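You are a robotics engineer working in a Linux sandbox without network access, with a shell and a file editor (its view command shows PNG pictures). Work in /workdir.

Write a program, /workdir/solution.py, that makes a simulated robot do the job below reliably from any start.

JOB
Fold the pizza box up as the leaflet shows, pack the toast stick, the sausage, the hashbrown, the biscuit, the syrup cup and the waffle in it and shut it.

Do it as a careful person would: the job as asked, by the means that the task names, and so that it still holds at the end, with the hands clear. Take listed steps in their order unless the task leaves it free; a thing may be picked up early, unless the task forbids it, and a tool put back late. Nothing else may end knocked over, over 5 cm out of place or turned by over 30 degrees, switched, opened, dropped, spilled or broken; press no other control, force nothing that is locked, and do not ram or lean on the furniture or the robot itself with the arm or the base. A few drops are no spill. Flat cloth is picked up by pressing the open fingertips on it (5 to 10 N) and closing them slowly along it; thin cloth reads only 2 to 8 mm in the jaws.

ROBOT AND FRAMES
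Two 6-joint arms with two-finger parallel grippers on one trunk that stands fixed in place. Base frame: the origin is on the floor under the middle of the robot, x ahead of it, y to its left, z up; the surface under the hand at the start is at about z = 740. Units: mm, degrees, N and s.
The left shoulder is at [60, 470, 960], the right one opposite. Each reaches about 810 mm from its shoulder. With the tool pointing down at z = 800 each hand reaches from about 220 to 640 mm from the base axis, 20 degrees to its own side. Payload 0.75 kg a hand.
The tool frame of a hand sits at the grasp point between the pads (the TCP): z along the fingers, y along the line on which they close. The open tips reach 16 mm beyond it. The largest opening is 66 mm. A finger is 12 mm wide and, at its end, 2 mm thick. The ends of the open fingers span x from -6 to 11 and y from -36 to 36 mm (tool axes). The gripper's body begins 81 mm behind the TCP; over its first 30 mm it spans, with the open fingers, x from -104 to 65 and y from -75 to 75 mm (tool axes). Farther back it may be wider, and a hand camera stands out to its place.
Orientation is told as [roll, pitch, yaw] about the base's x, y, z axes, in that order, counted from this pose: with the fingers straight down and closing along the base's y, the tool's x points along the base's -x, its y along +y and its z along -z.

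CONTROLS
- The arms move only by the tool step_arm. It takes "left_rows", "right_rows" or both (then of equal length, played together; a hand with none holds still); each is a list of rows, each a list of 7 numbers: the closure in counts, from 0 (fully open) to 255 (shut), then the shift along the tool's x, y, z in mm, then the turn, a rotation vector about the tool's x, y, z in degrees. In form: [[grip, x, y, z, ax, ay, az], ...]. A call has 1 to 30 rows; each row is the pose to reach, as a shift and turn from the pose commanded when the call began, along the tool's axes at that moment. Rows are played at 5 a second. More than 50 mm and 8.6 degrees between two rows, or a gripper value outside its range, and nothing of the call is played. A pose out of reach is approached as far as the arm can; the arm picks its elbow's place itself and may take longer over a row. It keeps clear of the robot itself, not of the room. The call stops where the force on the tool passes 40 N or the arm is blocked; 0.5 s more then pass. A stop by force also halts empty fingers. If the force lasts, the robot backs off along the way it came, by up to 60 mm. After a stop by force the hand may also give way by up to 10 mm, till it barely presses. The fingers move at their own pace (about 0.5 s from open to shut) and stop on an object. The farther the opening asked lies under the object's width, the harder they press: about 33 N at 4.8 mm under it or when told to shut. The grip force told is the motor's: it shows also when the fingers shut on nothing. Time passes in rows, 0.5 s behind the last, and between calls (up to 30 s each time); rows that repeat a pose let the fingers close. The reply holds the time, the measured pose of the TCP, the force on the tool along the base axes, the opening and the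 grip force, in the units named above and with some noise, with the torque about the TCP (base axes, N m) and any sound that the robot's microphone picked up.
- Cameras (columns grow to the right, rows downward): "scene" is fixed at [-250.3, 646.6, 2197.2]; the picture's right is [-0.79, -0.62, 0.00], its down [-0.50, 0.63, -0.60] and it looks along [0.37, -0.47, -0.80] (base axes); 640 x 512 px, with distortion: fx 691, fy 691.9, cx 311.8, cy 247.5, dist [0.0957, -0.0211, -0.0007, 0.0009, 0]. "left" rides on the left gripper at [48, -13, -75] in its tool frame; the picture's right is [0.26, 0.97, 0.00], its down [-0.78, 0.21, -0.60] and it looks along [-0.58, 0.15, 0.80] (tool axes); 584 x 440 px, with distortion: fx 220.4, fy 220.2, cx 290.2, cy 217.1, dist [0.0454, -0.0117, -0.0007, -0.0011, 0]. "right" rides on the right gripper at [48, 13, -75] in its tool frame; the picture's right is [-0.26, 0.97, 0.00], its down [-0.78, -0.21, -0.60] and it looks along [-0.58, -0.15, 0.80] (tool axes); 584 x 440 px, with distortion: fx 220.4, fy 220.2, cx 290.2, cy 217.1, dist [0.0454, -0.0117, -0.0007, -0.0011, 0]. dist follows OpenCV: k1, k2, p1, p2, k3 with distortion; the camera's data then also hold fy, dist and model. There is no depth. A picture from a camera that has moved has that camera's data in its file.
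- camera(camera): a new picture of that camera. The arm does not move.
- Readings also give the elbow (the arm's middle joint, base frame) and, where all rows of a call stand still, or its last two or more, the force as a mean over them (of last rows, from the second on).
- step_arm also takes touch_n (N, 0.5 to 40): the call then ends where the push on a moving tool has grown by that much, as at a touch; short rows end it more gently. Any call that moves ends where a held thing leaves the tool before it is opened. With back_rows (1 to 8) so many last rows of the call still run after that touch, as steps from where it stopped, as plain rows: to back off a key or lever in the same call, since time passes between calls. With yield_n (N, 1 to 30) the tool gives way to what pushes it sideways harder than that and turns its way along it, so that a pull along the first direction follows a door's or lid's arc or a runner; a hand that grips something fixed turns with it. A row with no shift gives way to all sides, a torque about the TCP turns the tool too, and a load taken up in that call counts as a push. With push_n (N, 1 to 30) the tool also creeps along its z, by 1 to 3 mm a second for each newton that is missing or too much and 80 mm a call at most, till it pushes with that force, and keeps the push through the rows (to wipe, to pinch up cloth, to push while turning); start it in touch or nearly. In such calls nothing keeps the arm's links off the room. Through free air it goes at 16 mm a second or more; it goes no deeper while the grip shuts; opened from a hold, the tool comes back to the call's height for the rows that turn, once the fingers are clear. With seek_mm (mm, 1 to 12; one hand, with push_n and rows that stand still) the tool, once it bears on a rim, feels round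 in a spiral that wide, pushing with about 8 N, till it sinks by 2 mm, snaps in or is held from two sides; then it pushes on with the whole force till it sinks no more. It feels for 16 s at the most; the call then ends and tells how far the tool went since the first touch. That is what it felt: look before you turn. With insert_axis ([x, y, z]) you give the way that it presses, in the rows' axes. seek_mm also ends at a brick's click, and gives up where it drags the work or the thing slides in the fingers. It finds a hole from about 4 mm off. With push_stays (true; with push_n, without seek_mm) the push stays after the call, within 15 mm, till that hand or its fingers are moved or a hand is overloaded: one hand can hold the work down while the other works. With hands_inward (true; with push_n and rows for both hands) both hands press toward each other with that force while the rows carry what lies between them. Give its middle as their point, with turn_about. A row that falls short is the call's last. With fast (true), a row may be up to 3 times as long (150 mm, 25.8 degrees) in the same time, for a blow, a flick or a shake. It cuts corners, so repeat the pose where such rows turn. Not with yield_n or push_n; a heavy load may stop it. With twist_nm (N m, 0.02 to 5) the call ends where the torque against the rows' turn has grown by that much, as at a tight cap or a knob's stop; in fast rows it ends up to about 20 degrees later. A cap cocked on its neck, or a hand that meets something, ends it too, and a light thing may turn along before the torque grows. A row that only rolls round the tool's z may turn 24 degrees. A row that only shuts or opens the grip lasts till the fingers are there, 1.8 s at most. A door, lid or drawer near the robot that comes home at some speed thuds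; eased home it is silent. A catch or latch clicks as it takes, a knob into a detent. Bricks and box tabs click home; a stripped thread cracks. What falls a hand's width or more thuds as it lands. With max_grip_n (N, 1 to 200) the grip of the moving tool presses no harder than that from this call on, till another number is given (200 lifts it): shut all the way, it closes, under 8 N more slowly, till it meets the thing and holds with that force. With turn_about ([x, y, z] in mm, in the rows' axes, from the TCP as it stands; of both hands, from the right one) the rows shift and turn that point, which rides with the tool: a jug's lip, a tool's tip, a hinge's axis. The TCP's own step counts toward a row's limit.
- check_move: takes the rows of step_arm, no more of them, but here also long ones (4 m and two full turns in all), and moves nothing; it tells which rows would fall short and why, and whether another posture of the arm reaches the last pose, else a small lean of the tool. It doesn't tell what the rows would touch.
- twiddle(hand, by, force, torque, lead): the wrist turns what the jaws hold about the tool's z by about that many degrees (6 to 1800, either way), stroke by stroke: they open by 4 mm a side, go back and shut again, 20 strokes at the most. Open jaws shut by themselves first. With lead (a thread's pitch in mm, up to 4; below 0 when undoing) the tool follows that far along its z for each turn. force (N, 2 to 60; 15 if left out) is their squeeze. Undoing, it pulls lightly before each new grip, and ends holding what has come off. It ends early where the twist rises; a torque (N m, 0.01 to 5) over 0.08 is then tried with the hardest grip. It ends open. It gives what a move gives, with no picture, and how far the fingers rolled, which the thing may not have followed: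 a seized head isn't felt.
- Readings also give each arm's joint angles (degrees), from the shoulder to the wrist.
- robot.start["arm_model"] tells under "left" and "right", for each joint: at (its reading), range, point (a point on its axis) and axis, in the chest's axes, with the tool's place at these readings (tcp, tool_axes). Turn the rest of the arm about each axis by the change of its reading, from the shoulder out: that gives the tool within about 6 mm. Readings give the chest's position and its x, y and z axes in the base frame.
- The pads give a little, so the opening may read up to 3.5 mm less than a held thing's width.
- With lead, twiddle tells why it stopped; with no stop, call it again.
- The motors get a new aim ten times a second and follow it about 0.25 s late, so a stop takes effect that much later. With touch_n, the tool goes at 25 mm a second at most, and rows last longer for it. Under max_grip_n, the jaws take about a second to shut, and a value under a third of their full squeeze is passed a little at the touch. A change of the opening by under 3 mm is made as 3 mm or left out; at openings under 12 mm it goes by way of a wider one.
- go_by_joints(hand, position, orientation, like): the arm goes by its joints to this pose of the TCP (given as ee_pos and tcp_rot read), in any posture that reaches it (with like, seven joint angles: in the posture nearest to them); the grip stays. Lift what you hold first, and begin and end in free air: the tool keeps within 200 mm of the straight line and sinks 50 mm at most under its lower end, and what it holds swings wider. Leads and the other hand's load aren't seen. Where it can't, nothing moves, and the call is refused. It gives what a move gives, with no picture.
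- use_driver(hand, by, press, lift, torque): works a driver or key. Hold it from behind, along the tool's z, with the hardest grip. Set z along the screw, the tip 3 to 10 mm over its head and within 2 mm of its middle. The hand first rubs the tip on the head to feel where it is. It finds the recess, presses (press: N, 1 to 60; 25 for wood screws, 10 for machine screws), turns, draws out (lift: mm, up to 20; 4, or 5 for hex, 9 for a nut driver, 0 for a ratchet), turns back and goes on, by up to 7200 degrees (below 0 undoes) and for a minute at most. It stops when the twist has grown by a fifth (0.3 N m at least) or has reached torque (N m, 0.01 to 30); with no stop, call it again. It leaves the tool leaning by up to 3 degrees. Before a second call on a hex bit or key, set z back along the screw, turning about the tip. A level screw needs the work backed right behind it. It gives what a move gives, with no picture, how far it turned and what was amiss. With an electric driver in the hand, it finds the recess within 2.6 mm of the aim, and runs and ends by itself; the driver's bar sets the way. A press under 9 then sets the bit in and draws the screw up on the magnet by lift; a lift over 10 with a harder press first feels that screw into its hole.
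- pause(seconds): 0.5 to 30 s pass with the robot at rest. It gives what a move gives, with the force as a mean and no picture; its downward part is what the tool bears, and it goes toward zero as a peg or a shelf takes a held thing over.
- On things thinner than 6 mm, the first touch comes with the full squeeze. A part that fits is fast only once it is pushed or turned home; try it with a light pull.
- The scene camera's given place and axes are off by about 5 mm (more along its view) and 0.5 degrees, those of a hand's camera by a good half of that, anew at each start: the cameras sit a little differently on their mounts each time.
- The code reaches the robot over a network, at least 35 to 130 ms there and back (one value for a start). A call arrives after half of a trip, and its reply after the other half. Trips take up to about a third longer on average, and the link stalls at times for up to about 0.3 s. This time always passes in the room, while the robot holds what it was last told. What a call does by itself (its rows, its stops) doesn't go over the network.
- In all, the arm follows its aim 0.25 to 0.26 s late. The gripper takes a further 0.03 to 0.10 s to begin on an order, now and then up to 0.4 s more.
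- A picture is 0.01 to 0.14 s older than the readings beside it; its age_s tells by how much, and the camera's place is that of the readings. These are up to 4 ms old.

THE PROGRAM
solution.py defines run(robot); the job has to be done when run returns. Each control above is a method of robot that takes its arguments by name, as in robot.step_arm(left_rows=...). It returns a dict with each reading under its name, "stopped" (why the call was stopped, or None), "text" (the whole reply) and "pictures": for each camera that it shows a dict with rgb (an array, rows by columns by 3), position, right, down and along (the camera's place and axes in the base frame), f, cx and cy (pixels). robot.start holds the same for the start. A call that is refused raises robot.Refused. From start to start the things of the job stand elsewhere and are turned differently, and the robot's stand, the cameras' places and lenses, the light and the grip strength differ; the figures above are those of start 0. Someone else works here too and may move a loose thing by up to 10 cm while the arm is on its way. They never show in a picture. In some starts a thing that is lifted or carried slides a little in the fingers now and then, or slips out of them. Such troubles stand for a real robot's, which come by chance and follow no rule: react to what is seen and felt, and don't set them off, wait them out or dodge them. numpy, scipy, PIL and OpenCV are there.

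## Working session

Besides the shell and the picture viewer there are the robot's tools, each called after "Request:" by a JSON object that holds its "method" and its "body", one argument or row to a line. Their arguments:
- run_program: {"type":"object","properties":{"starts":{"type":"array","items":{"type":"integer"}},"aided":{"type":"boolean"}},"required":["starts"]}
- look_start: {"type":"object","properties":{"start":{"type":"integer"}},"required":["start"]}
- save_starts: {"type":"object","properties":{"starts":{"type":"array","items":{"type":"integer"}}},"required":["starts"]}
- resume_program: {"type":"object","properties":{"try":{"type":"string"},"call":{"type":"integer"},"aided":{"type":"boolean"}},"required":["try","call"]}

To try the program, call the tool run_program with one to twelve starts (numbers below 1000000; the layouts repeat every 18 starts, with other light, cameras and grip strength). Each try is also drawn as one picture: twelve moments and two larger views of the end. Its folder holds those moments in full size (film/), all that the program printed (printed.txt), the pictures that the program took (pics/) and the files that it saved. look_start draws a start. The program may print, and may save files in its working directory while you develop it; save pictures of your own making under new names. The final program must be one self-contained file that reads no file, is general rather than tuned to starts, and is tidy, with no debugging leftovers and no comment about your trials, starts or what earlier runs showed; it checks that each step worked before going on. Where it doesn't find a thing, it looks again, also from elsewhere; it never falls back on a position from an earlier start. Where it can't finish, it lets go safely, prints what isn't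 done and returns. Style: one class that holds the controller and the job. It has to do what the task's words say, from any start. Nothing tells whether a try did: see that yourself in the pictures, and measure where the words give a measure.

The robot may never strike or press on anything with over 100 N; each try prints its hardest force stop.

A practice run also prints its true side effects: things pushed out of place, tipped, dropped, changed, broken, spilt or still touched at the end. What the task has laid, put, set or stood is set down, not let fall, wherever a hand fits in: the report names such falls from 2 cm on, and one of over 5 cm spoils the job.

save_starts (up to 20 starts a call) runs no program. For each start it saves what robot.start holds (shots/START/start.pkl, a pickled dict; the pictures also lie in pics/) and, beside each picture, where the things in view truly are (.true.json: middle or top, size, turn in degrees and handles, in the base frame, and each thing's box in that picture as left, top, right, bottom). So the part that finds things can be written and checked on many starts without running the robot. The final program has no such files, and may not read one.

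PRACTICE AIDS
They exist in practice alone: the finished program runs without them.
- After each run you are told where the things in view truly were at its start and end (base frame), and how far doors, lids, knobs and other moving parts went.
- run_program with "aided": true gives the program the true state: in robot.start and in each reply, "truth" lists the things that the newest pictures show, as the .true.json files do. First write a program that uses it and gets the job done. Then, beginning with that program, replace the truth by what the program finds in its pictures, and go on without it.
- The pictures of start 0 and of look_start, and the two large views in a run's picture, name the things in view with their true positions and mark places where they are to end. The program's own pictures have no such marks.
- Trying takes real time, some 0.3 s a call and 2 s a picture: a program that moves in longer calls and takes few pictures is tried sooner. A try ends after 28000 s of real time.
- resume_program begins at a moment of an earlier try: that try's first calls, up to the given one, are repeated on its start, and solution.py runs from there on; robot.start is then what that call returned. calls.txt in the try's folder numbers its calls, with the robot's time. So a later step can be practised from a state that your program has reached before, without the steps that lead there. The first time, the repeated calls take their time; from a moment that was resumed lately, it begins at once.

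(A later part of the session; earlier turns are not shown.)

```bash
cd /workdir && ls && cat mk.sh lgs.sh && cat src/a_head.py src/b_motion.py
```

```text
__pycache__
cam.py
ctl.py
exp
fit0.py
job.py
kin.py
lg.sh
lgs.sh
mk.sh
pics
runs
shots
solution.py
src
src_old1
src_old2
start0
v
#!/bin/bash
# usage: mk.sh experiment.py [resume mark file]
cd /workdir
R=None; [ -n "$2" ] && R="'/workdir/$2'"
{ cat src/[a-x]_*.py; echo; echo "RESUME = $R"; cat src/z_dev.py; echo; cat exp/common.py; echo; cat exp/$1; } > solution.py
python3 -m py_compile solution.py
[ -n "$2" ] && python3 -c "
import pickle;print('resume at call',pickle.load(open('$2','rb'))['calls'])"
date
#!/bin/bash
# logs of the newest run (all starts); $1 = grep pattern, $2 = width
cd /workdir; n=$(ls runs | tail -1 | cut -c1-3); date
for d in runs/${n}_*; do echo "== $d"; grep -v '^ ' $d/log.txt | grep -E "${1:-.}" | sed -E 's/ +/ /g; s/\[ /[/g' | cut -c1-${2:-200}; done
"""Folds a flat pizza box blank, packs six foods into it and shuts it.

Units are mm, degrees and N. A hand's pose is that of its tip: the middle of the line
between the two fingertips. The box frame lies on the table under the middle of the box's
floor, with y toward the front wall, x toward the far side wall and z up.
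"""
import re
from collections import namedtuple

import cv2
import numpy as np
from scipy.ndimage import map_coordinates
from scipy.spatial.transform import Rotation

X, Y, Z = np.eye(3)
HANDS = ("left", "right")
TABLE = 740.0

# The arms.
SHOULDER = {"left": np.array([60.0, 470.0, 960.0]), "right": np.array([60.0, -470.0, 960.0])}
MIRROR = {"left": np.array([-1, 1, 1, -1, 1, -1]), "right": np.ones(6)}
UPPER_ARM, FOREARM, HAND_LENGTH = np.array([60.0, 0.0, 300.0]), 300.0, 199.7
JOINT_LOW = np.array([-172, -100, 24, -170, -102, -170])
JOINT_HIGH = np.array([172, 67, 174, 170, 122, 170])
STIFFNESS = np.array([5.5, 5.5, 5.5, 2.5, 2.5, 1.0])  # N m per degree
TIP = np.array([3.0, 0.0, 16.0])
DOWN = np.diag([-1.0, 1.0, -1.0])
OPEN = 66.0
TIP_THICKNESS, TIP_WIDTH = 2.3, 10.0
PIN = 18.0  # the force that pins the card to the table
STEEPEST = 46.0  # how far the hand leans with a fingertip on the table

# The blank: for each panel its parent, a point and the axis of its crease, and its outline.
CARD = 3.0


def mirrored(half):
    return half + [(-x, y) for x, y in half[::-1]]


def blank_panels():
    panels = {
        "floor": (None, (0, 0), X, mirrored([(96.5, 101.5), (96.5, -101.5)])),
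        "front": ("floor", (0, 101.5), X, mirrored([(97.8, 154.6), (97.8, 101.5)])),
        "top": ("front", (0, 154.6), X, mirrored([(92.5, 161.4), (96.5, 154.6)])),
        "inner": ("top", (0, 161.4), X, mirrored(
            [(36, 211.5), (37.5, 214.3), (68.5, 214.3), (70, 211.5), (92.5, 211.5), (92.5, 161.4)])),
        "back": ("floor", (0, -101.5), -X, mirrored([(96.5, -101.5), (96.5, -157.2)])),
        "lid": ("back", (0, -157.2), -X, mirrored([(92, -157.2), (92, -346)])),
        "flap": ("lid", (0, -346), -X, mirrored([(87, -346), (75, -391)])),
    }
    for name, s in (("far", 1), ("near", -1)):
        parts = {
            name: ("floor", (96.5, 0), -s * Y, [(96.5, 98), (149.7, 98), (149.7, -98), (96.5, -98)]),
            name + " front ear": (name, (0, 98), X, [
                (99.7, 98), (99.7, 157), (138, 157), (148, 137.5), (148, 98)]),
            name + " back ear": (name, (0, -98), -X, [
                (148, -98), (148, -140), (138, -160.3), (99.7, -160.3), (99.7, -98)]),
            name + " wing": ("lid", (92, 0), -s * Y, [
                (92, -162), (104, -166), (120, -181.5), (136, -208), (136, -323), (92, -340.5)]),
        }
        for part, (parent, (x, y), axis, outline) in parts.items():
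            panels[part] = (parent, (s * x, y), axis, [(s * a, b) for a, b in outline][::s])
    return panels


PANELS = blank_panels()
CREASES = [name for name in PANELS if name != "floor"]
SLOTS = [[(s * 35, 97.6), (s * 35, 92), (s * 71, 92), (s * 71, 97.6)][::s] for s in (1, -1)]

# Where each quantity sits in the estimator's state.
JOINTS = {"left": slice(0, 6), "right": slice(6, 12)}
MOUNT = {"left": slice(12, 15), "right": slice(15, 18)}
SCENE, BOX, WOBBLE = slice(18, 24), slice(24, 27), slice(27, 33)
FOLD = {name: 33 + i for i, name in enumerate(CREASES)}
STATE_SIZE = 33 + len(CREASES)


Crease = namedtuple("Crease", "origin out sense tilt")


class Failed(Exception):
    """A step of the job could not be done."""


def vec(*values):
    return np.array(values, float)


def unit(v):
    return v / (np.linalg.norm(v, axis=-1, keepdims=True) + 1e-12)


def turn(rotvec):
    """The rotation matrix of a rotation vector in degrees."""
    return cv2.Rodrigues(np.radians(np.asarray(rotvec, float)))[0]


def turn_of(matrix):
    return Rotation.from_matrix(matrix).as_rotvec(degrees=True)


def from_rpy(rpy):
    return Rotation.from_euler("xyz", rpy, degrees=True).as_matrix() @ DOWN


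def to_rpy(matrix):
    return Rotation.from_matrix(matrix @ DOWN).as_euler("xyz", degrees=True)


def wrap(angle, period=360.0):
    return (angle + period / 2) % period - period / 2


def lasting(angle):
    """The angle to which a crease springs back once it was bent that far."""
    return 0.56 * (angle - 13.4)


def links(hand, q):
    """The elbow, the wrist, the tip, the tool's axes and the six joint axes."""
    q = q * MIRROR[hand]
    base = turn(Z * q[0])
    fore = base @ turn(Y * (q[1] + q[2]))
    rolled = fore @ turn(Z * q[3])
    tool = rolled @ turn(Y * q[4]) @ turn(Z * q[5])
    elbow = SHOULDER[hand] + base @ turn(Y * q[1]) @ UPPER_ARM
    wrist = elbow + fore[:, 2] * FOREARM
    axes = np.array([Z, base[:, 1], base[:, 1], fore[:, 2], rolled[:, 1], tool[:, 2]])
    return elbow, wrist, wrist + tool @ (TIP + Z * HAND_LENGTH), tool, axes * MIRROR[hand][:, None]


def forward(hand, q):
    return links(hand, q)[2:4]


def inverse(hand, tip, tool, like=None):
    """Joint angles for a pose, the wrist's nearest to `like`; None beyond the arm's reach."""
    wrist = tip - tool @ (TIP + Z * HAND_LENGTH) - SHOULDER[hand]
    upper = np.linalg.norm(UPPER_ARM)
    cosine = (wrist @ wrist - upper ** 2 - FOREARM ** 2) / (2 * upper * FOREARM)
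    if abs(cosine) > 1:
        return None
    bend = np.arccos(cosine)
    lean = (np.arctan2(np.hypot(*wrist[:2]), wrist[2])
            - np.arctan2(FOREARM * np.sin(bend), upper + FOREARM * cosine))
    crook = np.arctan2(UPPER_ARM[0], UPPER_ARM[2])
    arm = np.degrees([np.arctan2(wrist[1], wrist[0]), lean - crook, bend + crook])
    m = (turn(Z * arm[0]) @ turn(Y * (arm[1] + arm[2]))).T @ tool
    roll, pitch, spin = np.degrees([np.arctan2(m[1, 2], m[0, 2]), np.arccos(np.clip(m[2, 2], -1, 1)),
                                    np.arctan2(m[2, 1], -m[2, 0])])
    ways = [np.r_[arm, roll, pitch, spin] * MIRROR[hand],
            np.r_[arm, wrap(roll + 180), -pitch, wrap(spin + 180)] * MIRROR[hand]]
    if like is None:
        return min(ways, key=lambda q: abs(q[3]))
    return min(ways, key=lambda q: np.abs(q - like)[3:].sum())


def within_limits(q, margin=0.0):
    return q is not None and bool(np.all(q > JOINT_LOW + margin) and np.all(q < JOINT_HIGH - margin))


def pixels(picture, points):
    """Where points, given in the camera's axes, lie in its picture."""
    depth = np.maximum(points[..., 2], 1e-3)
    x, y = points[..., 0] / depth, points[..., 1] / depth
    r = np.minimum(x * x + y * y, 4)
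    k1, k2, p1, p2, k3 = picture["dist"]
    gain = 1 + r * (k1 + r * (k2 + r * k3))
    return np.stack([picture["f"] * (x * gain + 2 * p1 * x * y + p2 * (r + 2 * x * x)) + picture["cx"],
                     picture["fy"] * (y * gain + p1 * (r + 2 * y * y) + 2 * p2 * x * y) + picture["cy"]], -1)


def camera_axes(picture):
    return np.array([picture["right"], picture["down"], picture["along"]], float).T


def sample(image, where):
    return map_coordinates(image, [where[..., 1], where[..., 0]], order=1, mode="nearest")


def panel_poses(state):
    """For each panel, the rotation and shift from the flat blank to the base frame."""
    x, y, yaw = state[BOX]
    poses = {"floor": (turn(Z * yaw), vec(x, y, TABLE))}
    for name in CREASES:
        parent, (px, py), axis, _ = PANELS[name]
        rotation, shift = poses[parent]
        pivot = vec(px, py, CARD / 2)
        folded = rotation @ turn(axis * state[FOLD[name]])
        poses[name] = (folded, shift + rotation @ pivot - folded @ pivot)
    return poses


def cut_edges():
    """Points along the blank's cut edges: panel, place, direction and outward normal."""
    names, places, ways = [], [], []
    outlines = [(name, PANELS[name][3]) for name in PANELS] + [("floor", slot) for slot in SLOTS]
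    for name, outline in outlines:
        for a, b in zip(outline, outline[1:] + outline[:1]):
            a, b = vec(*a, 0), vec(*b, 0)
            length = np.linalg.norm(b - a)
            if length < 9:
                continue
            way = (b - a) / length
            for s in np.linspace(3, length - 3, int(length / 5) + 1):
                beyond = a + way * s + np.cross(Z, way) * 1.0
                joined = any(cv2.pointPolygonTest(np.float32(other[3]), tuple(beyond[:2]), False) >= 0
                             for key, other in PANELS.items() if key != name)
                if not joined:
                    names.append(name)
                    places.append(a + way * s)
                    ways.append(way)
    return np.array(names), np.array(places), np.array(ways), np.cross(Z, ways)


EDGE_PANEL, EDGE_PLACE, EDGE_WAY, EDGE_OUT = cut_edges()


class PizzaBoxJob:
    """The arms' controller, the estimator of arms and box, and the job."""

    def __init__(self, robot):
        self.robot = robot
        self.reading = robot.start
        self.state = np.zeros(STATE_SIZE)
        spread = np.full(STATE_SIZE, 1e-3)
        for hand in HANDS:
            spread[JOINTS[hand]] = [0.7, 0.6, 0.6, 2.2, 2.2, 2.5]
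            spread[MOUNT[hand]] = 0.35
        spread[SCENE] = [6, 6, 8, 0.5, 0.5, 0.5]
        self.covariance = np.diag(spread ** 2)
        self.camera_shift = {hand: np.zeros(3) for hand in HANDS}
        self.command = {}
        self.aim = {}
        self.trend = {hand: np.zeros(6) for hand in HANDS}
        self.trim = {hand: np.zeros(6) for hand in HANDS}
        self.width = {hand: OPEN for hand in HANDS}
        self.force = {hand: np.zeros(3) for hand in HANDS}
        self.load = {hand: np.zeros(3) for hand in HANDS}
        self.squeeze = 200.0
        self.carrying = False

    # ------------------------------------------------------------------ the arms

    def call(self, control, **arguments):
        reply = getattr(self.robot, control)(**arguments)
        if "left_ee_pos" in reply:
            self.reading = reply
        return reply

    def read_pose(self, hand):
        tool = from_rpy(self.reading[hand + "_tcp_rot"])
        return vec(*self.reading[hand + "_ee_pos"]) + tool @ TIP, tool

    def read_joints(self, hand):
        rough = np.delete(vec(*self.reading[hand + "_joint angles"]), 2)
        fine = inverse(hand, *self.read_pose(hand), like=rough)
        return rough if fine is None else fine

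    def joints(self, hand):
        """The true joint angles, as far as they are known."""
        return self.read_joints(hand) + self.state[JOINTS[hand]]

    def pose(self, hand):
        return forward(hand, self.joints(hand))

    def order(self, hand, tip, tool):
        """Commands a pose outright; rows count from the commanded pose, which a stop leaves unknown."""
        self.command[hand] = tip, tool
        self.call("go_by_joints", hand=hand, position=list(map(float, tip - tool @ TIP)),
                  orientation=list(map(float, to_rpy(tool))))

    def anchor(self, hand):
        self.aim[hand], self.force[hand] = self.joints(hand), np.zeros(3)
        self.order(hand, *self.read_pose(hand))

    def motor_pose(self, hand, q, force, trend):
        """The pose to command so that the soft joints, moving with that trend, are at q and exert the force."""
        elbow, wrist, tip, _, axes = links(hand, q)
        reach = np.hypot(*(wrist - SHOULDER[hand])[:2])
        sag = vec(0, 0.0024 * reach, 0.37, 0, 0, 0)
        friction = vec(0.15, 0.15 + 0.0014 * reach, 0.48, 0.2, 0.27, 0.17)
        pivots = np.array([SHOULDER[hand]] * 2 + [elbow] + [wrist] * 3)
        torque = np.cross(axes, tip - pivots) @ force / 1000
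        lead = friction * trend - sag + torque / STIFFNESS + self.trim[hand]
        return forward(hand, q - self.state[JOINTS[hand]] + lead)

    def play(self, tracks, trend=None):
        """Plays, for each hand, a list of (joint angles, opening, force), one entry a row.

        The lead that overcomes the joints' friction is taken back at the end: a joint that rests has none.
        """
        count = max(len(track) for track in tracks.values()) + 2
        poses = {}
        for hand, track in tracks.items():
            poses[hand] = []
            for k, (q, width, force) in enumerate(track + track[-1:] * (count - len(track))):
                if k < len(track):
                    self.trend[hand] = np.clip((q - self.aim[hand]) / 0.04, -1, 1) if trend is None else trend
                self.aim[hand], self.width[hand], self.force[hand] = q, width, force
                poses[hand].append((*self.motor_pose(hand, q, force, self.trend[hand] * (k <= len(track))), width))
        rows = [{hand: poses[hand][i] for hand in tracks} for i in range(count)]
        while rows:
            batch, last = [], self.command
            while rows and len(batch) < 30:
                now = rows[0]
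                parts = 1 + int(max(max(np.linalg.norm(now[h][0] - last[h][0]) / 47,
                                        np.linalg.norm(turn_of(last[h][1].T @ now[h][1])) / 8.4) for h in tracks))
                last = {h: (*self.between(last[h], now[h], 1 / parts), now[h][2]) for h in tracks}
                if any(np.linalg.norm(turn_of(self.command[h][1].T @ last[h][1])) > 150 for h in tracks):
                    break
                batch.append(last)
                rows = rows[parts == 1:]
            rows = batch[self.send(batch):] + rows

    def send(self, batch):
        """Sends one call's rows; tells how many of them were played."""
        arguments = {}
        for hand in batch[0]:
            tip, tool = self.command[hand]
            arguments[hand + "_rows"] = [
                [float(np.clip(255 * (1 - width / OPEN), 0, 255)),
                 *map(float, (p - r @ TIP - tip + tool @ TIP) @ tool), *map(float, turn_of(tool.T @ r))]
                for p, r, width in (row[hand] for row in batch)]
        reply = self.call("step_arm", max_grip_n=self.squeeze, **arguments)
        stop = reply["stopped"] or ""
        if "left the tool" in stop and not self.carrying:
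            played = int(re.search(r"row (\d+)", stop).group(1))
            for hand, (tip, tool, _) in batch[played - 1].items():
                self.order(hand, tip, tool)
            return played
        if stop or "out of reach" in reply["text"]:
            for hand in batch[0]:
                self.anchor(hand)
            raise Failed("the arm stopped short: " + (stop or "out of reach"))
        for hand in batch[0]:
            self.command[hand] = batch[-1][hand][:2]
        return len(batch)

    @staticmethod
    def between(a, b, share):
        return a[0] + (b[0] - a[0]) * share, a[1] @ turn(turn_of(a[1].T @ b[1]) * share)

    def track(self, hand, waypoints, speed, start=None):
        """Rows along straight lines through waypoints: (tip, tool[, opening[, force]])."""
        q, width, force = start or (self.aim[hand], self.width[hand], self.force[hand])
        here = forward(hand, q)
        rows = []
        for tip, tool, *rest in waypoints:
            new_width = rest[0] if rest and rest[0] is not None else width
            new_force = rest[1] if len(rest) > 1 else np.zeros(3)
            count = max(1, int(np.ceil(max(np.linalg.norm(tip - here[0]) / speed,
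                                           np.linalg.norm(turn_of(here[1].T @ tool)) / 7.5))))
            for k in range(1, count + 1):
                q = inverse(hand, *self.between(here, (tip, tool), k / count), like=q)
                if not within_limits(q):
                    raise Failed(f"the {hand} hand can't reach {np.round(tip)}")
                rows.append((q, width + (new_width - width) * k / count, force + (new_force - force) * k / count))
            here, width, force = (tip, tool), new_width, new_force
        return rows

    def move(self, hand, *waypoints, speed=35.0):
        self.play({hand: self.track(hand, waypoints, speed)})

    def settle(self, hand, tolerance=1.2, tries=4):
        """In free air, trims the command till the tip rests where it was aimed."""
        for _ in range(tries):
            if np.linalg.norm(self.pose(hand)[0] - forward(hand, self.aim[hand])[0]) < tolerance:
                break
            error = self.aim[hand] - self.joints(hand)
            away = np.abs(error) > [0.05, 0.07, 0.08, 0.2, 0.15, 0.3]
            onward = away & (np.sign(error) * self.trend[hand] > 0.9)
            self.trim[hand] += np.clip(error, -1, 1) * np.where(onward, 0.9, 0.4 * away)
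            self.play({hand: [(self.aim[hand], self.width[hand], self.force[hand])]}, np.sign(error) * away)

    def grip(self, hand, width, rows=1):
        self.play({hand: [(self.aim[hand], width, self.force[hand])] * rows})

    def strain(self, hand, poses):
        """How awkward a series of poses is for the arm: near limits, stretched, or with the wrist straight."""
        q, cost = None, 0.0
        for tip, tool, *_ in poses:
            q = inverse(hand, tip, tool, like=q)
            if not within_limits(q, 4):
                return np.inf
            room = np.minimum(q - JOINT_LOW, JOINT_HIGH - q)
            cost = max(cost, np.maximum(20 - room, 0).sum() + 2 * max(20 - abs(q[4]), 0))
        return cost + abs(inverse(hand, *poses[0][:2])[5] - self.aim[hand][5]) / 60

    def travel(self, hand, tip, tool, width=None, height=TABLE + 110):
        """Goes up to a height, over by the joints, and straight down to a pose."""
        here, axes = forward(hand, self.aim[hand])
        width = self.width[hand] if width is None else width
        rows = self.track(hand, [(here + Z * max(height - here[2], 0), axes)], 45) if here[2] < height - 5 else []
        start, opening = (rows[-1][0] if rows else self.aim[hand]), self.width[hand]
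        above = tip + Z * max(height - tip[2], 0)
        goal = inverse(hand, above, tool)
        if not within_limits(goal):
            raise Failed(f"the {hand} hand can't reach {np.round(tip)}")
        way = [forward(hand, start + (goal - start) * k / 20) for k in range(21)]
        count = 1 + int(20 * max(max(np.linalg.norm(b[0] - a[0]) / 42, np.linalg.norm(turn_of(a[1].T @ b[1])) / 7.5)
                                 for a, b in zip(way, way[1:])))
        q = start
        for k in range(1, count + 1):
            q = start + (goal - start) * k / count
            place, axes = forward(hand, q)
            lifted = inverse(hand, place + Z * max(min(height, above[2]) - place[2], 0), axes, like=q)
            rows.append((q if lifted is None else lifted, opening + (width - opening) * k / count, np.zeros(3)))
        self.play({hand: rows + self.track(hand, [(tip, tool, width)], 30, start=rows[-1])})

    def regulate(self, hand, force):
        """Trims what is asked of the joints toward that force on the world; tells how much push is missing."""
        miss = vec(*self.reading[hand + "_contact_force"]) + force
        miss[:2] -= np.clip(miss[:2], -1.5, 1.5)
        self.force[hand] = self.force[hand] + miss * [0.5, 0.5, 0.8]
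        return -miss[2]

    def bear(self, hand, waypoints, force, speed=7.0, rows=14):
        """Goes through waypoints while the fingertips bear on the card with that force."""
        self.force[hand] = self.force[hand] + force - self.load[hand]
        self.load[hand] = force
        track = self.track(hand, waypoints, speed)
        for k in range(0, len(track), rows):
            self.play({hand: [(q, width, self.force[hand]) for q, width, _ in track[k:k + rows]]})
            missing = self.regulate(hand, force)
        return missing

    def press(self, hand, pose, push):
        """Comes down to a pose and presses till the force is there."""
        self.load[hand] = -Z * push
        self.move(hand, (*pose, -Z * push), speed=6)
        for _ in range(6):
            if abs(self.regulate(hand, -Z * push)) < 3.5:
                return
            self.grip(hand, self.width[hand])
        raise Failed(f"the {hand} hand finds nothing to press on")
```

```bash
cd /workdir && cat src/c_vision.py
```

```text
    # ------------------------------------------------------------------ seeing

    def shoot(self, name):
        """A new picture, with the joint angles and the mount of the camera that took it."""
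        picture = dict(self.call("camera", camera=name)["pictures"][name], name=name)
        if name in HANDS:
            tip, tool = self.read_pose(name)
            picture["joints"] = self.read_joints(name)
            picture["mount"] = ((picture["position"] - tip) @ tool, tool.T @ camera_axes(picture))
            picture["opening"] = self.reading[name + "_width"]
        return picture

    def camera_pose(self, picture, state=None):
        """The camera's true place and axes."""
        state = self.state if state is None else state
        name = picture["name"]
        if name == "scene":
            return picture["position"] + state[SCENE][:3], turn(state[SCENE][3:]) @ camera_axes(picture)
        tip, tool = forward(name, picture["joints"] + state[JOINTS[name]])
        tool = turn(state[WOBBLE][3:]) @ tool @ turn(state[MOUNT[name]])
        place, axes = picture["mount"]
        return tip + state[WOBBLE][:3] + tool @ (place + self.camera_shift[name]), tool @ axes

    def project(self, picture, points, state=None):
        place, axes = self.camera_pose(picture, state)
        return pixels(picture, (points - place) @ axes)

    def sight_fingers(self, pictures):
        """Finds how a hand's camera sits, from the edges of the open fingers in its pictures."""
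        lines = []
        for s in (-1, 1):
            lines += [((2.5, 33 * s, 0), (-3.5, 33 * s, 0), Z), ((-5.6, 33 * s, -4.7), (-9.6, 33 * s, -57.7), -X),
                      ((6.05, 37.6 * s, -4.7), (10.9, 46.9 * s, -27.7), Y * s)]
        points = np.concatenate([np.linspace(a, b, 8) for a, b, _ in lines])
        ways = np.repeat([unit(vec(*b) - vec(*a)) for a, b, _ in lines], 8, 0)
        outs = np.repeat([out for _, _, out in lines], 8, 0)
        first = pictures[0]
        red = np.mean([cv2.GaussianBlur(p["rgb"][..., 0].astype(np.float32), (0, 0), 0.7) for p in pictures], 0)
        place, axes = first["mount"]
        shift = vec(0, 0, -1.7)

        def seen(offset, at=points):
            return pixels(first, (at - place - offset) @ axes)

        for span in (18, 10, 5, 3):
            spot = seen(shift)
            normal = unit(seen(shift, points + ways) - spot)[:, ::-1] * [-1, 1]
            normal *= np.sign(((seen(shift, points + outs) - spot) * normal).sum(1))[:, None]
            steps = np.arange(-span - 2, span + 2.01, 0.25)
            line = sample(red, spot[:, None] + steps[:, None] * normal[:, None])
            rise = (line[:, 12:-4] - line[:, 4:-12]) / (line[:, :-16] + 30)
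            found = rise.max(1) > 0.25
            target = spot + steps[8:-8][rise.argmax(1), None] * normal
            for _ in range(5):
                miss = ((target - seen(shift)) * normal).sum(1)
                slope = np.stack([((seen(shift + d) - seen(shift)) * normal).sum(1) for d in np.eye(3)], 1)
                weight = found / (1 + (miss / max(0.5, span / 5)) ** 2)
                shift = shift + np.linalg.solve(slope.T @ (slope * weight[:, None]) + np.eye(3) / 50,
                                                slope.T @ (weight * miss) - shift / 50)
        self.camera_shift[first["name"]] = shift

    def top_view(self, picture, height, corner, size, scale):
        """The picture as seen from straight above at that height; rows run along x, columns along y."""
        x, y = np.meshgrid(*(corner[i] + np.arange(0, size[i], scale) for i in (0, 1)), indexing="ij")
        place, axes = self.camera_pose(picture)
        points = (np.stack([x, y, np.full_like(x, height)], -1) - place) @ axes
        spot = pixels(picture, points).astype(np.float32)
        spot[np.hypot(points[..., 0], points[..., 1]) > 1.8 * points[..., 2]] = -9
        return cv2.remap(picture["rgb"], spot[..., 0], spot[..., 1], cv2.INTER_LINEAR)

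    def find_blank(self, picture):
        """Finds the flat blank anywhere on the table; tells how well it matches, from 0 to 1."""
        corner, scale, half = vec(-250, -1150), 5.0, 72
        view = self.top_view(picture, TABLE + CARD, corner, (1400, 2100), scale).astype(np.float32)
        warmth = np.log((view[..., 0] + 8) / (view[..., 2] + 8))
        card = ((warmth < 0.42) & (view[..., 2] > 85)).astype(np.float32)
        wood = ((warmth > 0.55) & (view[..., 0] > 60)).astype(np.float32)
        middle = vec(0, -90, 0)
        best = (-1,)
        for yaw in range(-180, 180, 3):
            shape = np.zeros((2 * half + 1,) * 2, np.uint8)
            for *_, outline in PANELS.values():
                points = (np.c_[outline, np.zeros(len(outline))] - middle) @ turn(Z * yaw).T / scale + half
                cv2.fillPoly(shape, [np.round(points[:, 1::-1]).astype(np.int32)], 1)
            rim = cv2.dilate(shape, np.ones((7, 7))) - shape
            score = cv2.matchTemplate(card - wood, np.float32(shape / shape.sum() - 0.5 * rim / rim.sum()),
                                      cv2.TM_CCORR) / 1.5
            row, column = np.unravel_index(score.argmax(), score.shape)
            best = max(best, (score.max(), yaw, row, column))
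        score, yaw, row, column = best
        self.state[BOX] = [*(corner + (vec(row, column) + half) * scale - (turn(Z * yaw) @ middle)[:2]), yaw]
        self.forget(BOX, [15, 15, 3])
        return score

    def forget(self, where, spread):
        """Widens the doubt about a part of the state."""
        index = np.atleast_1d(np.arange(STATE_SIZE)[where])
        self.covariance[index, index] += np.square(spread)

    def edge_points(self, state, local):
        poses = panel_poses(state)
        points = np.zeros_like(local)
        for name, (rotation, shift) in poses.items():
            mine = EDGE_PANEL == name
            points[mine] = local[mine] @ rotation.T + shift
        return points

    def hidden(self, eye, points):
        """Which of the box's edge points lie behind another of its panels."""
        covered = np.zeros(len(points), bool)
        for name, (rotation, shift) in panel_poses(self.state).items():
            a, b = (eye - shift) @ rotation - Z * CARD / 2, (points - shift) @ rotation - Z * CARD / 2
            crosses = (a[2] * b[:, 2] < 0) & (np.abs(b[:, 2]) > CARD / 2 + 0.5) & (EDGE_PANEL != name)
            outline = np.float32(PANELS[name][3])
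            for i in np.flatnonzero(crosses & ~covered):
                hit = a + (b[i] - a) * a[2] / (a[2] - b[i, 2])
                covered[i] = cv2.pointPolygonTest(outline, (hit[0], hit[1]), True) > -3
        return covered

    @staticmethod
    def tints(picture):
        """The picture's blue, in which card is bright, and its warmth, in which wood is."""
        rgb = cv2.GaussianBlur(picture["rgb"].astype(np.float32), (0, 0), 0.7)
        return rgb[..., 2], np.log((rgb[..., 0] + 8) / (rgb[..., 2] + 8))

    def search(self, picture, reach=28.0, swing=9.0):
        """Moves the box's estimate to where its outline best parts card from wood."""
        blue, warmth = self.tints(picture)
        card, wood = (warmth < 0.42) & (blue > 55), warmth > 0.55
        eye, axes = self.camera_pose(picture)
        points = self.edge_points(self.state, EDGE_PLACE + Z * CARD / 2)
        out = self.edge_points(self.state, EDGE_PLACE + Z * CARD / 2 + EDGE_OUT) - points
        pick = np.flatnonzero(~self.hidden(eye, points))[::2]
        margin = (2.5 + 2 * np.linalg.norm(points - eye, axis=1) / picture["f"])[:, None]
        steps = np.arange(-reach, reach + 0.1, 4.0)
        shifts = np.stack(np.meshgrid(steps, steps, [0.0]), -1).reshape(-1, 1, 3)
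        middle, best = self.at(0, 0, 0), (-1,)
        for yaw in np.arange(-swing, swing + 0.1, 1.5):
            agree = 1
            for mask, side in ((card, -1), (wood, 1)):
                ahead = (((points + side * margin * out)[pick] - middle) @ turn(Z * yaw).T + middle + shifts - eye) @ axes
                spot = np.round(pixels(picture, ahead)).astype(int)
                inside = np.all((spot >= 0) & (spot < mask.shape[::-1]), -1) & (np.hypot(ahead[..., 0], ahead[..., 1]) < 1.9 * ahead[..., 2])
                spot[~inside] = 0
                agree = agree * (mask[spot[..., 1], spot[..., 0]] & inside)
            score = agree.sum(1) * (1 - 0.1 * (np.linalg.norm(shifts[:, 0], axis=1) / reach + abs(yaw) / swing))
            best = max(best, (score.max(), *shifts[score.argmax(), 0, :2], yaw))
        self.state[BOX] += best[1:]

    def observe(self, picture, panels=tuple(PANELS)):
        """Corrects the state by the cut edges of these panels; returns the points that fit."""
        self.state[WOBBLE] = 0
        self.covariance[WOBBLE, :] = self.covariance[:, WOBBLE] = 0
        self.forget(WOBBLE, [0.7, 0.7, 0.7, 0.2, 0.2, 0.2])
        blue, warmth = self.tints(picture)
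        if self.covariance[BOX, BOX][2, 2] > 1:
            self.search(picture)
        prior, trust = self.state.copy(), np.linalg.inv(self.covariance)
        posterior = self.covariance
        for limit in (30, 20, 12, 8, 5, 3, 3):
            eye, axes = self.camera_pose(picture)
            floor = self.edge_points(self.state, EDGE_PLACE)
            up = self.edge_points(self.state, EDGE_PLACE + Z) - floor
            local = EDGE_PLACE + np.outer(((eye - floor) * up).sum(1) > 0, Z * CARD)

            def seen(state, at=local):
                return self.project(picture, self.edge_points(state, at), state)

            spot = seen(self.state)
            normal = unit(seen(self.state, local + EDGE_WAY) - spot)[:, ::-1] * [-1, 1]
            normal *= np.sign(((seen(self.state, local + EDGE_OUT) - spot) * normal).sum(1))[:, None]
            slope = np.stack([((seen(self.state + d) - spot) * normal).sum(1) / 0.01
                              for d in np.eye(STATE_SIZE) * 0.01], 1)
            points = self.edge_points(self.state, local)
            ahead = (points - eye) @ axes
            usable = (np.isin(EDGE_PANEL, panels) & (np.hypot(ahead[:, 0], ahead[:, 1]) < 1.9 * ahead[:, 2])
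                      & np.all((spot > 4) & (spot < vec(*blue.shape[::-1]) - 5), 1) & ~self.hidden(eye, points))
            doubt = np.sqrt(np.einsum("ij,jk,ik->i", slope, self.covariance, slope))
            span = np.minimum(limit, 3 + 3 * doubt)[:, None]
            steps = np.arange(-limit - 4, limit + 4.01, 0.5)
            where = spot[:, None] + steps[:, None] * normal[:, None]
            b, w = sample(blue, where), sample(warmth, where)
            steps = steps[8:-8]
            fall = b[:, 6:-10] - b[:, 10:-6]
            card_to_wood = (w[:, 2:-14] < 0.42) & (b[:, 2:-14] > 55) & (np.maximum(w[:, 13:-3], w[:, 16:]) > w[:, 2:-14] + 0.25)
            score = fall * card_to_wood * (np.abs(steps) <= span) * (1 - 0.3 * (steps / span) ** 2)
            k, i = score[:, 1:-1].argmax(1) + 1, np.arange(len(spot))
            before, peak, after = fall[i, k - 1], fall[i, k], fall[i, k + 1]
            usable &= (score[i, k] > 12) & (peak >= before) & (peak >= after)
            miss = steps[k] + 0.25 * (before - after) / np.minimum(before - 2 * peak + after, -1e-6)
            step = np.zeros(STATE_SIZE)
            for round_ in range(6):
                noise = max(0.5, limit / (3 + 1.5 * round_))
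                weight = usable * 0.2 / noise ** 2 / (1 + ((miss - slope @ step) / noise) ** 2) ** 2
                posterior = np.linalg.inv(slope.T @ (slope * weight[:, None]) + trust)
                step = posterior @ (slope.T @ (weight * miss) - trust @ (self.state - prior))
            self.state = self.state + step
        self.covariance = (posterior + posterior.T) / 2
        return usable & (np.abs(miss - slope @ step) < 1.2)

    # ------------------------------------------------------------------ the box's frame

    def at(self, x, y, z):
        """A point of the box's frame in the base frame."""
        return turn(Z * self.state[BOX][2]) @ vec(x, y, z) + vec(*self.state[BOX][:2], TABLE)

    def way(self, x, y, z):
        return turn(Z * self.state[BOX][2]) @ vec(x, y, z)

    def local(self, point):
        return (point - self.at(0, 0, 0)) @ turn(Z * self.state[BOX][2])

    def tool(self, along, closing):
        """Tool axes with the fingers along one direction of the box's frame, closing along another."""
        z = unit(self.way(*along))
        x = unit(np.cross(self.way(*closing), z))
        return np.array([x, np.cross(z, x), z]).T
```

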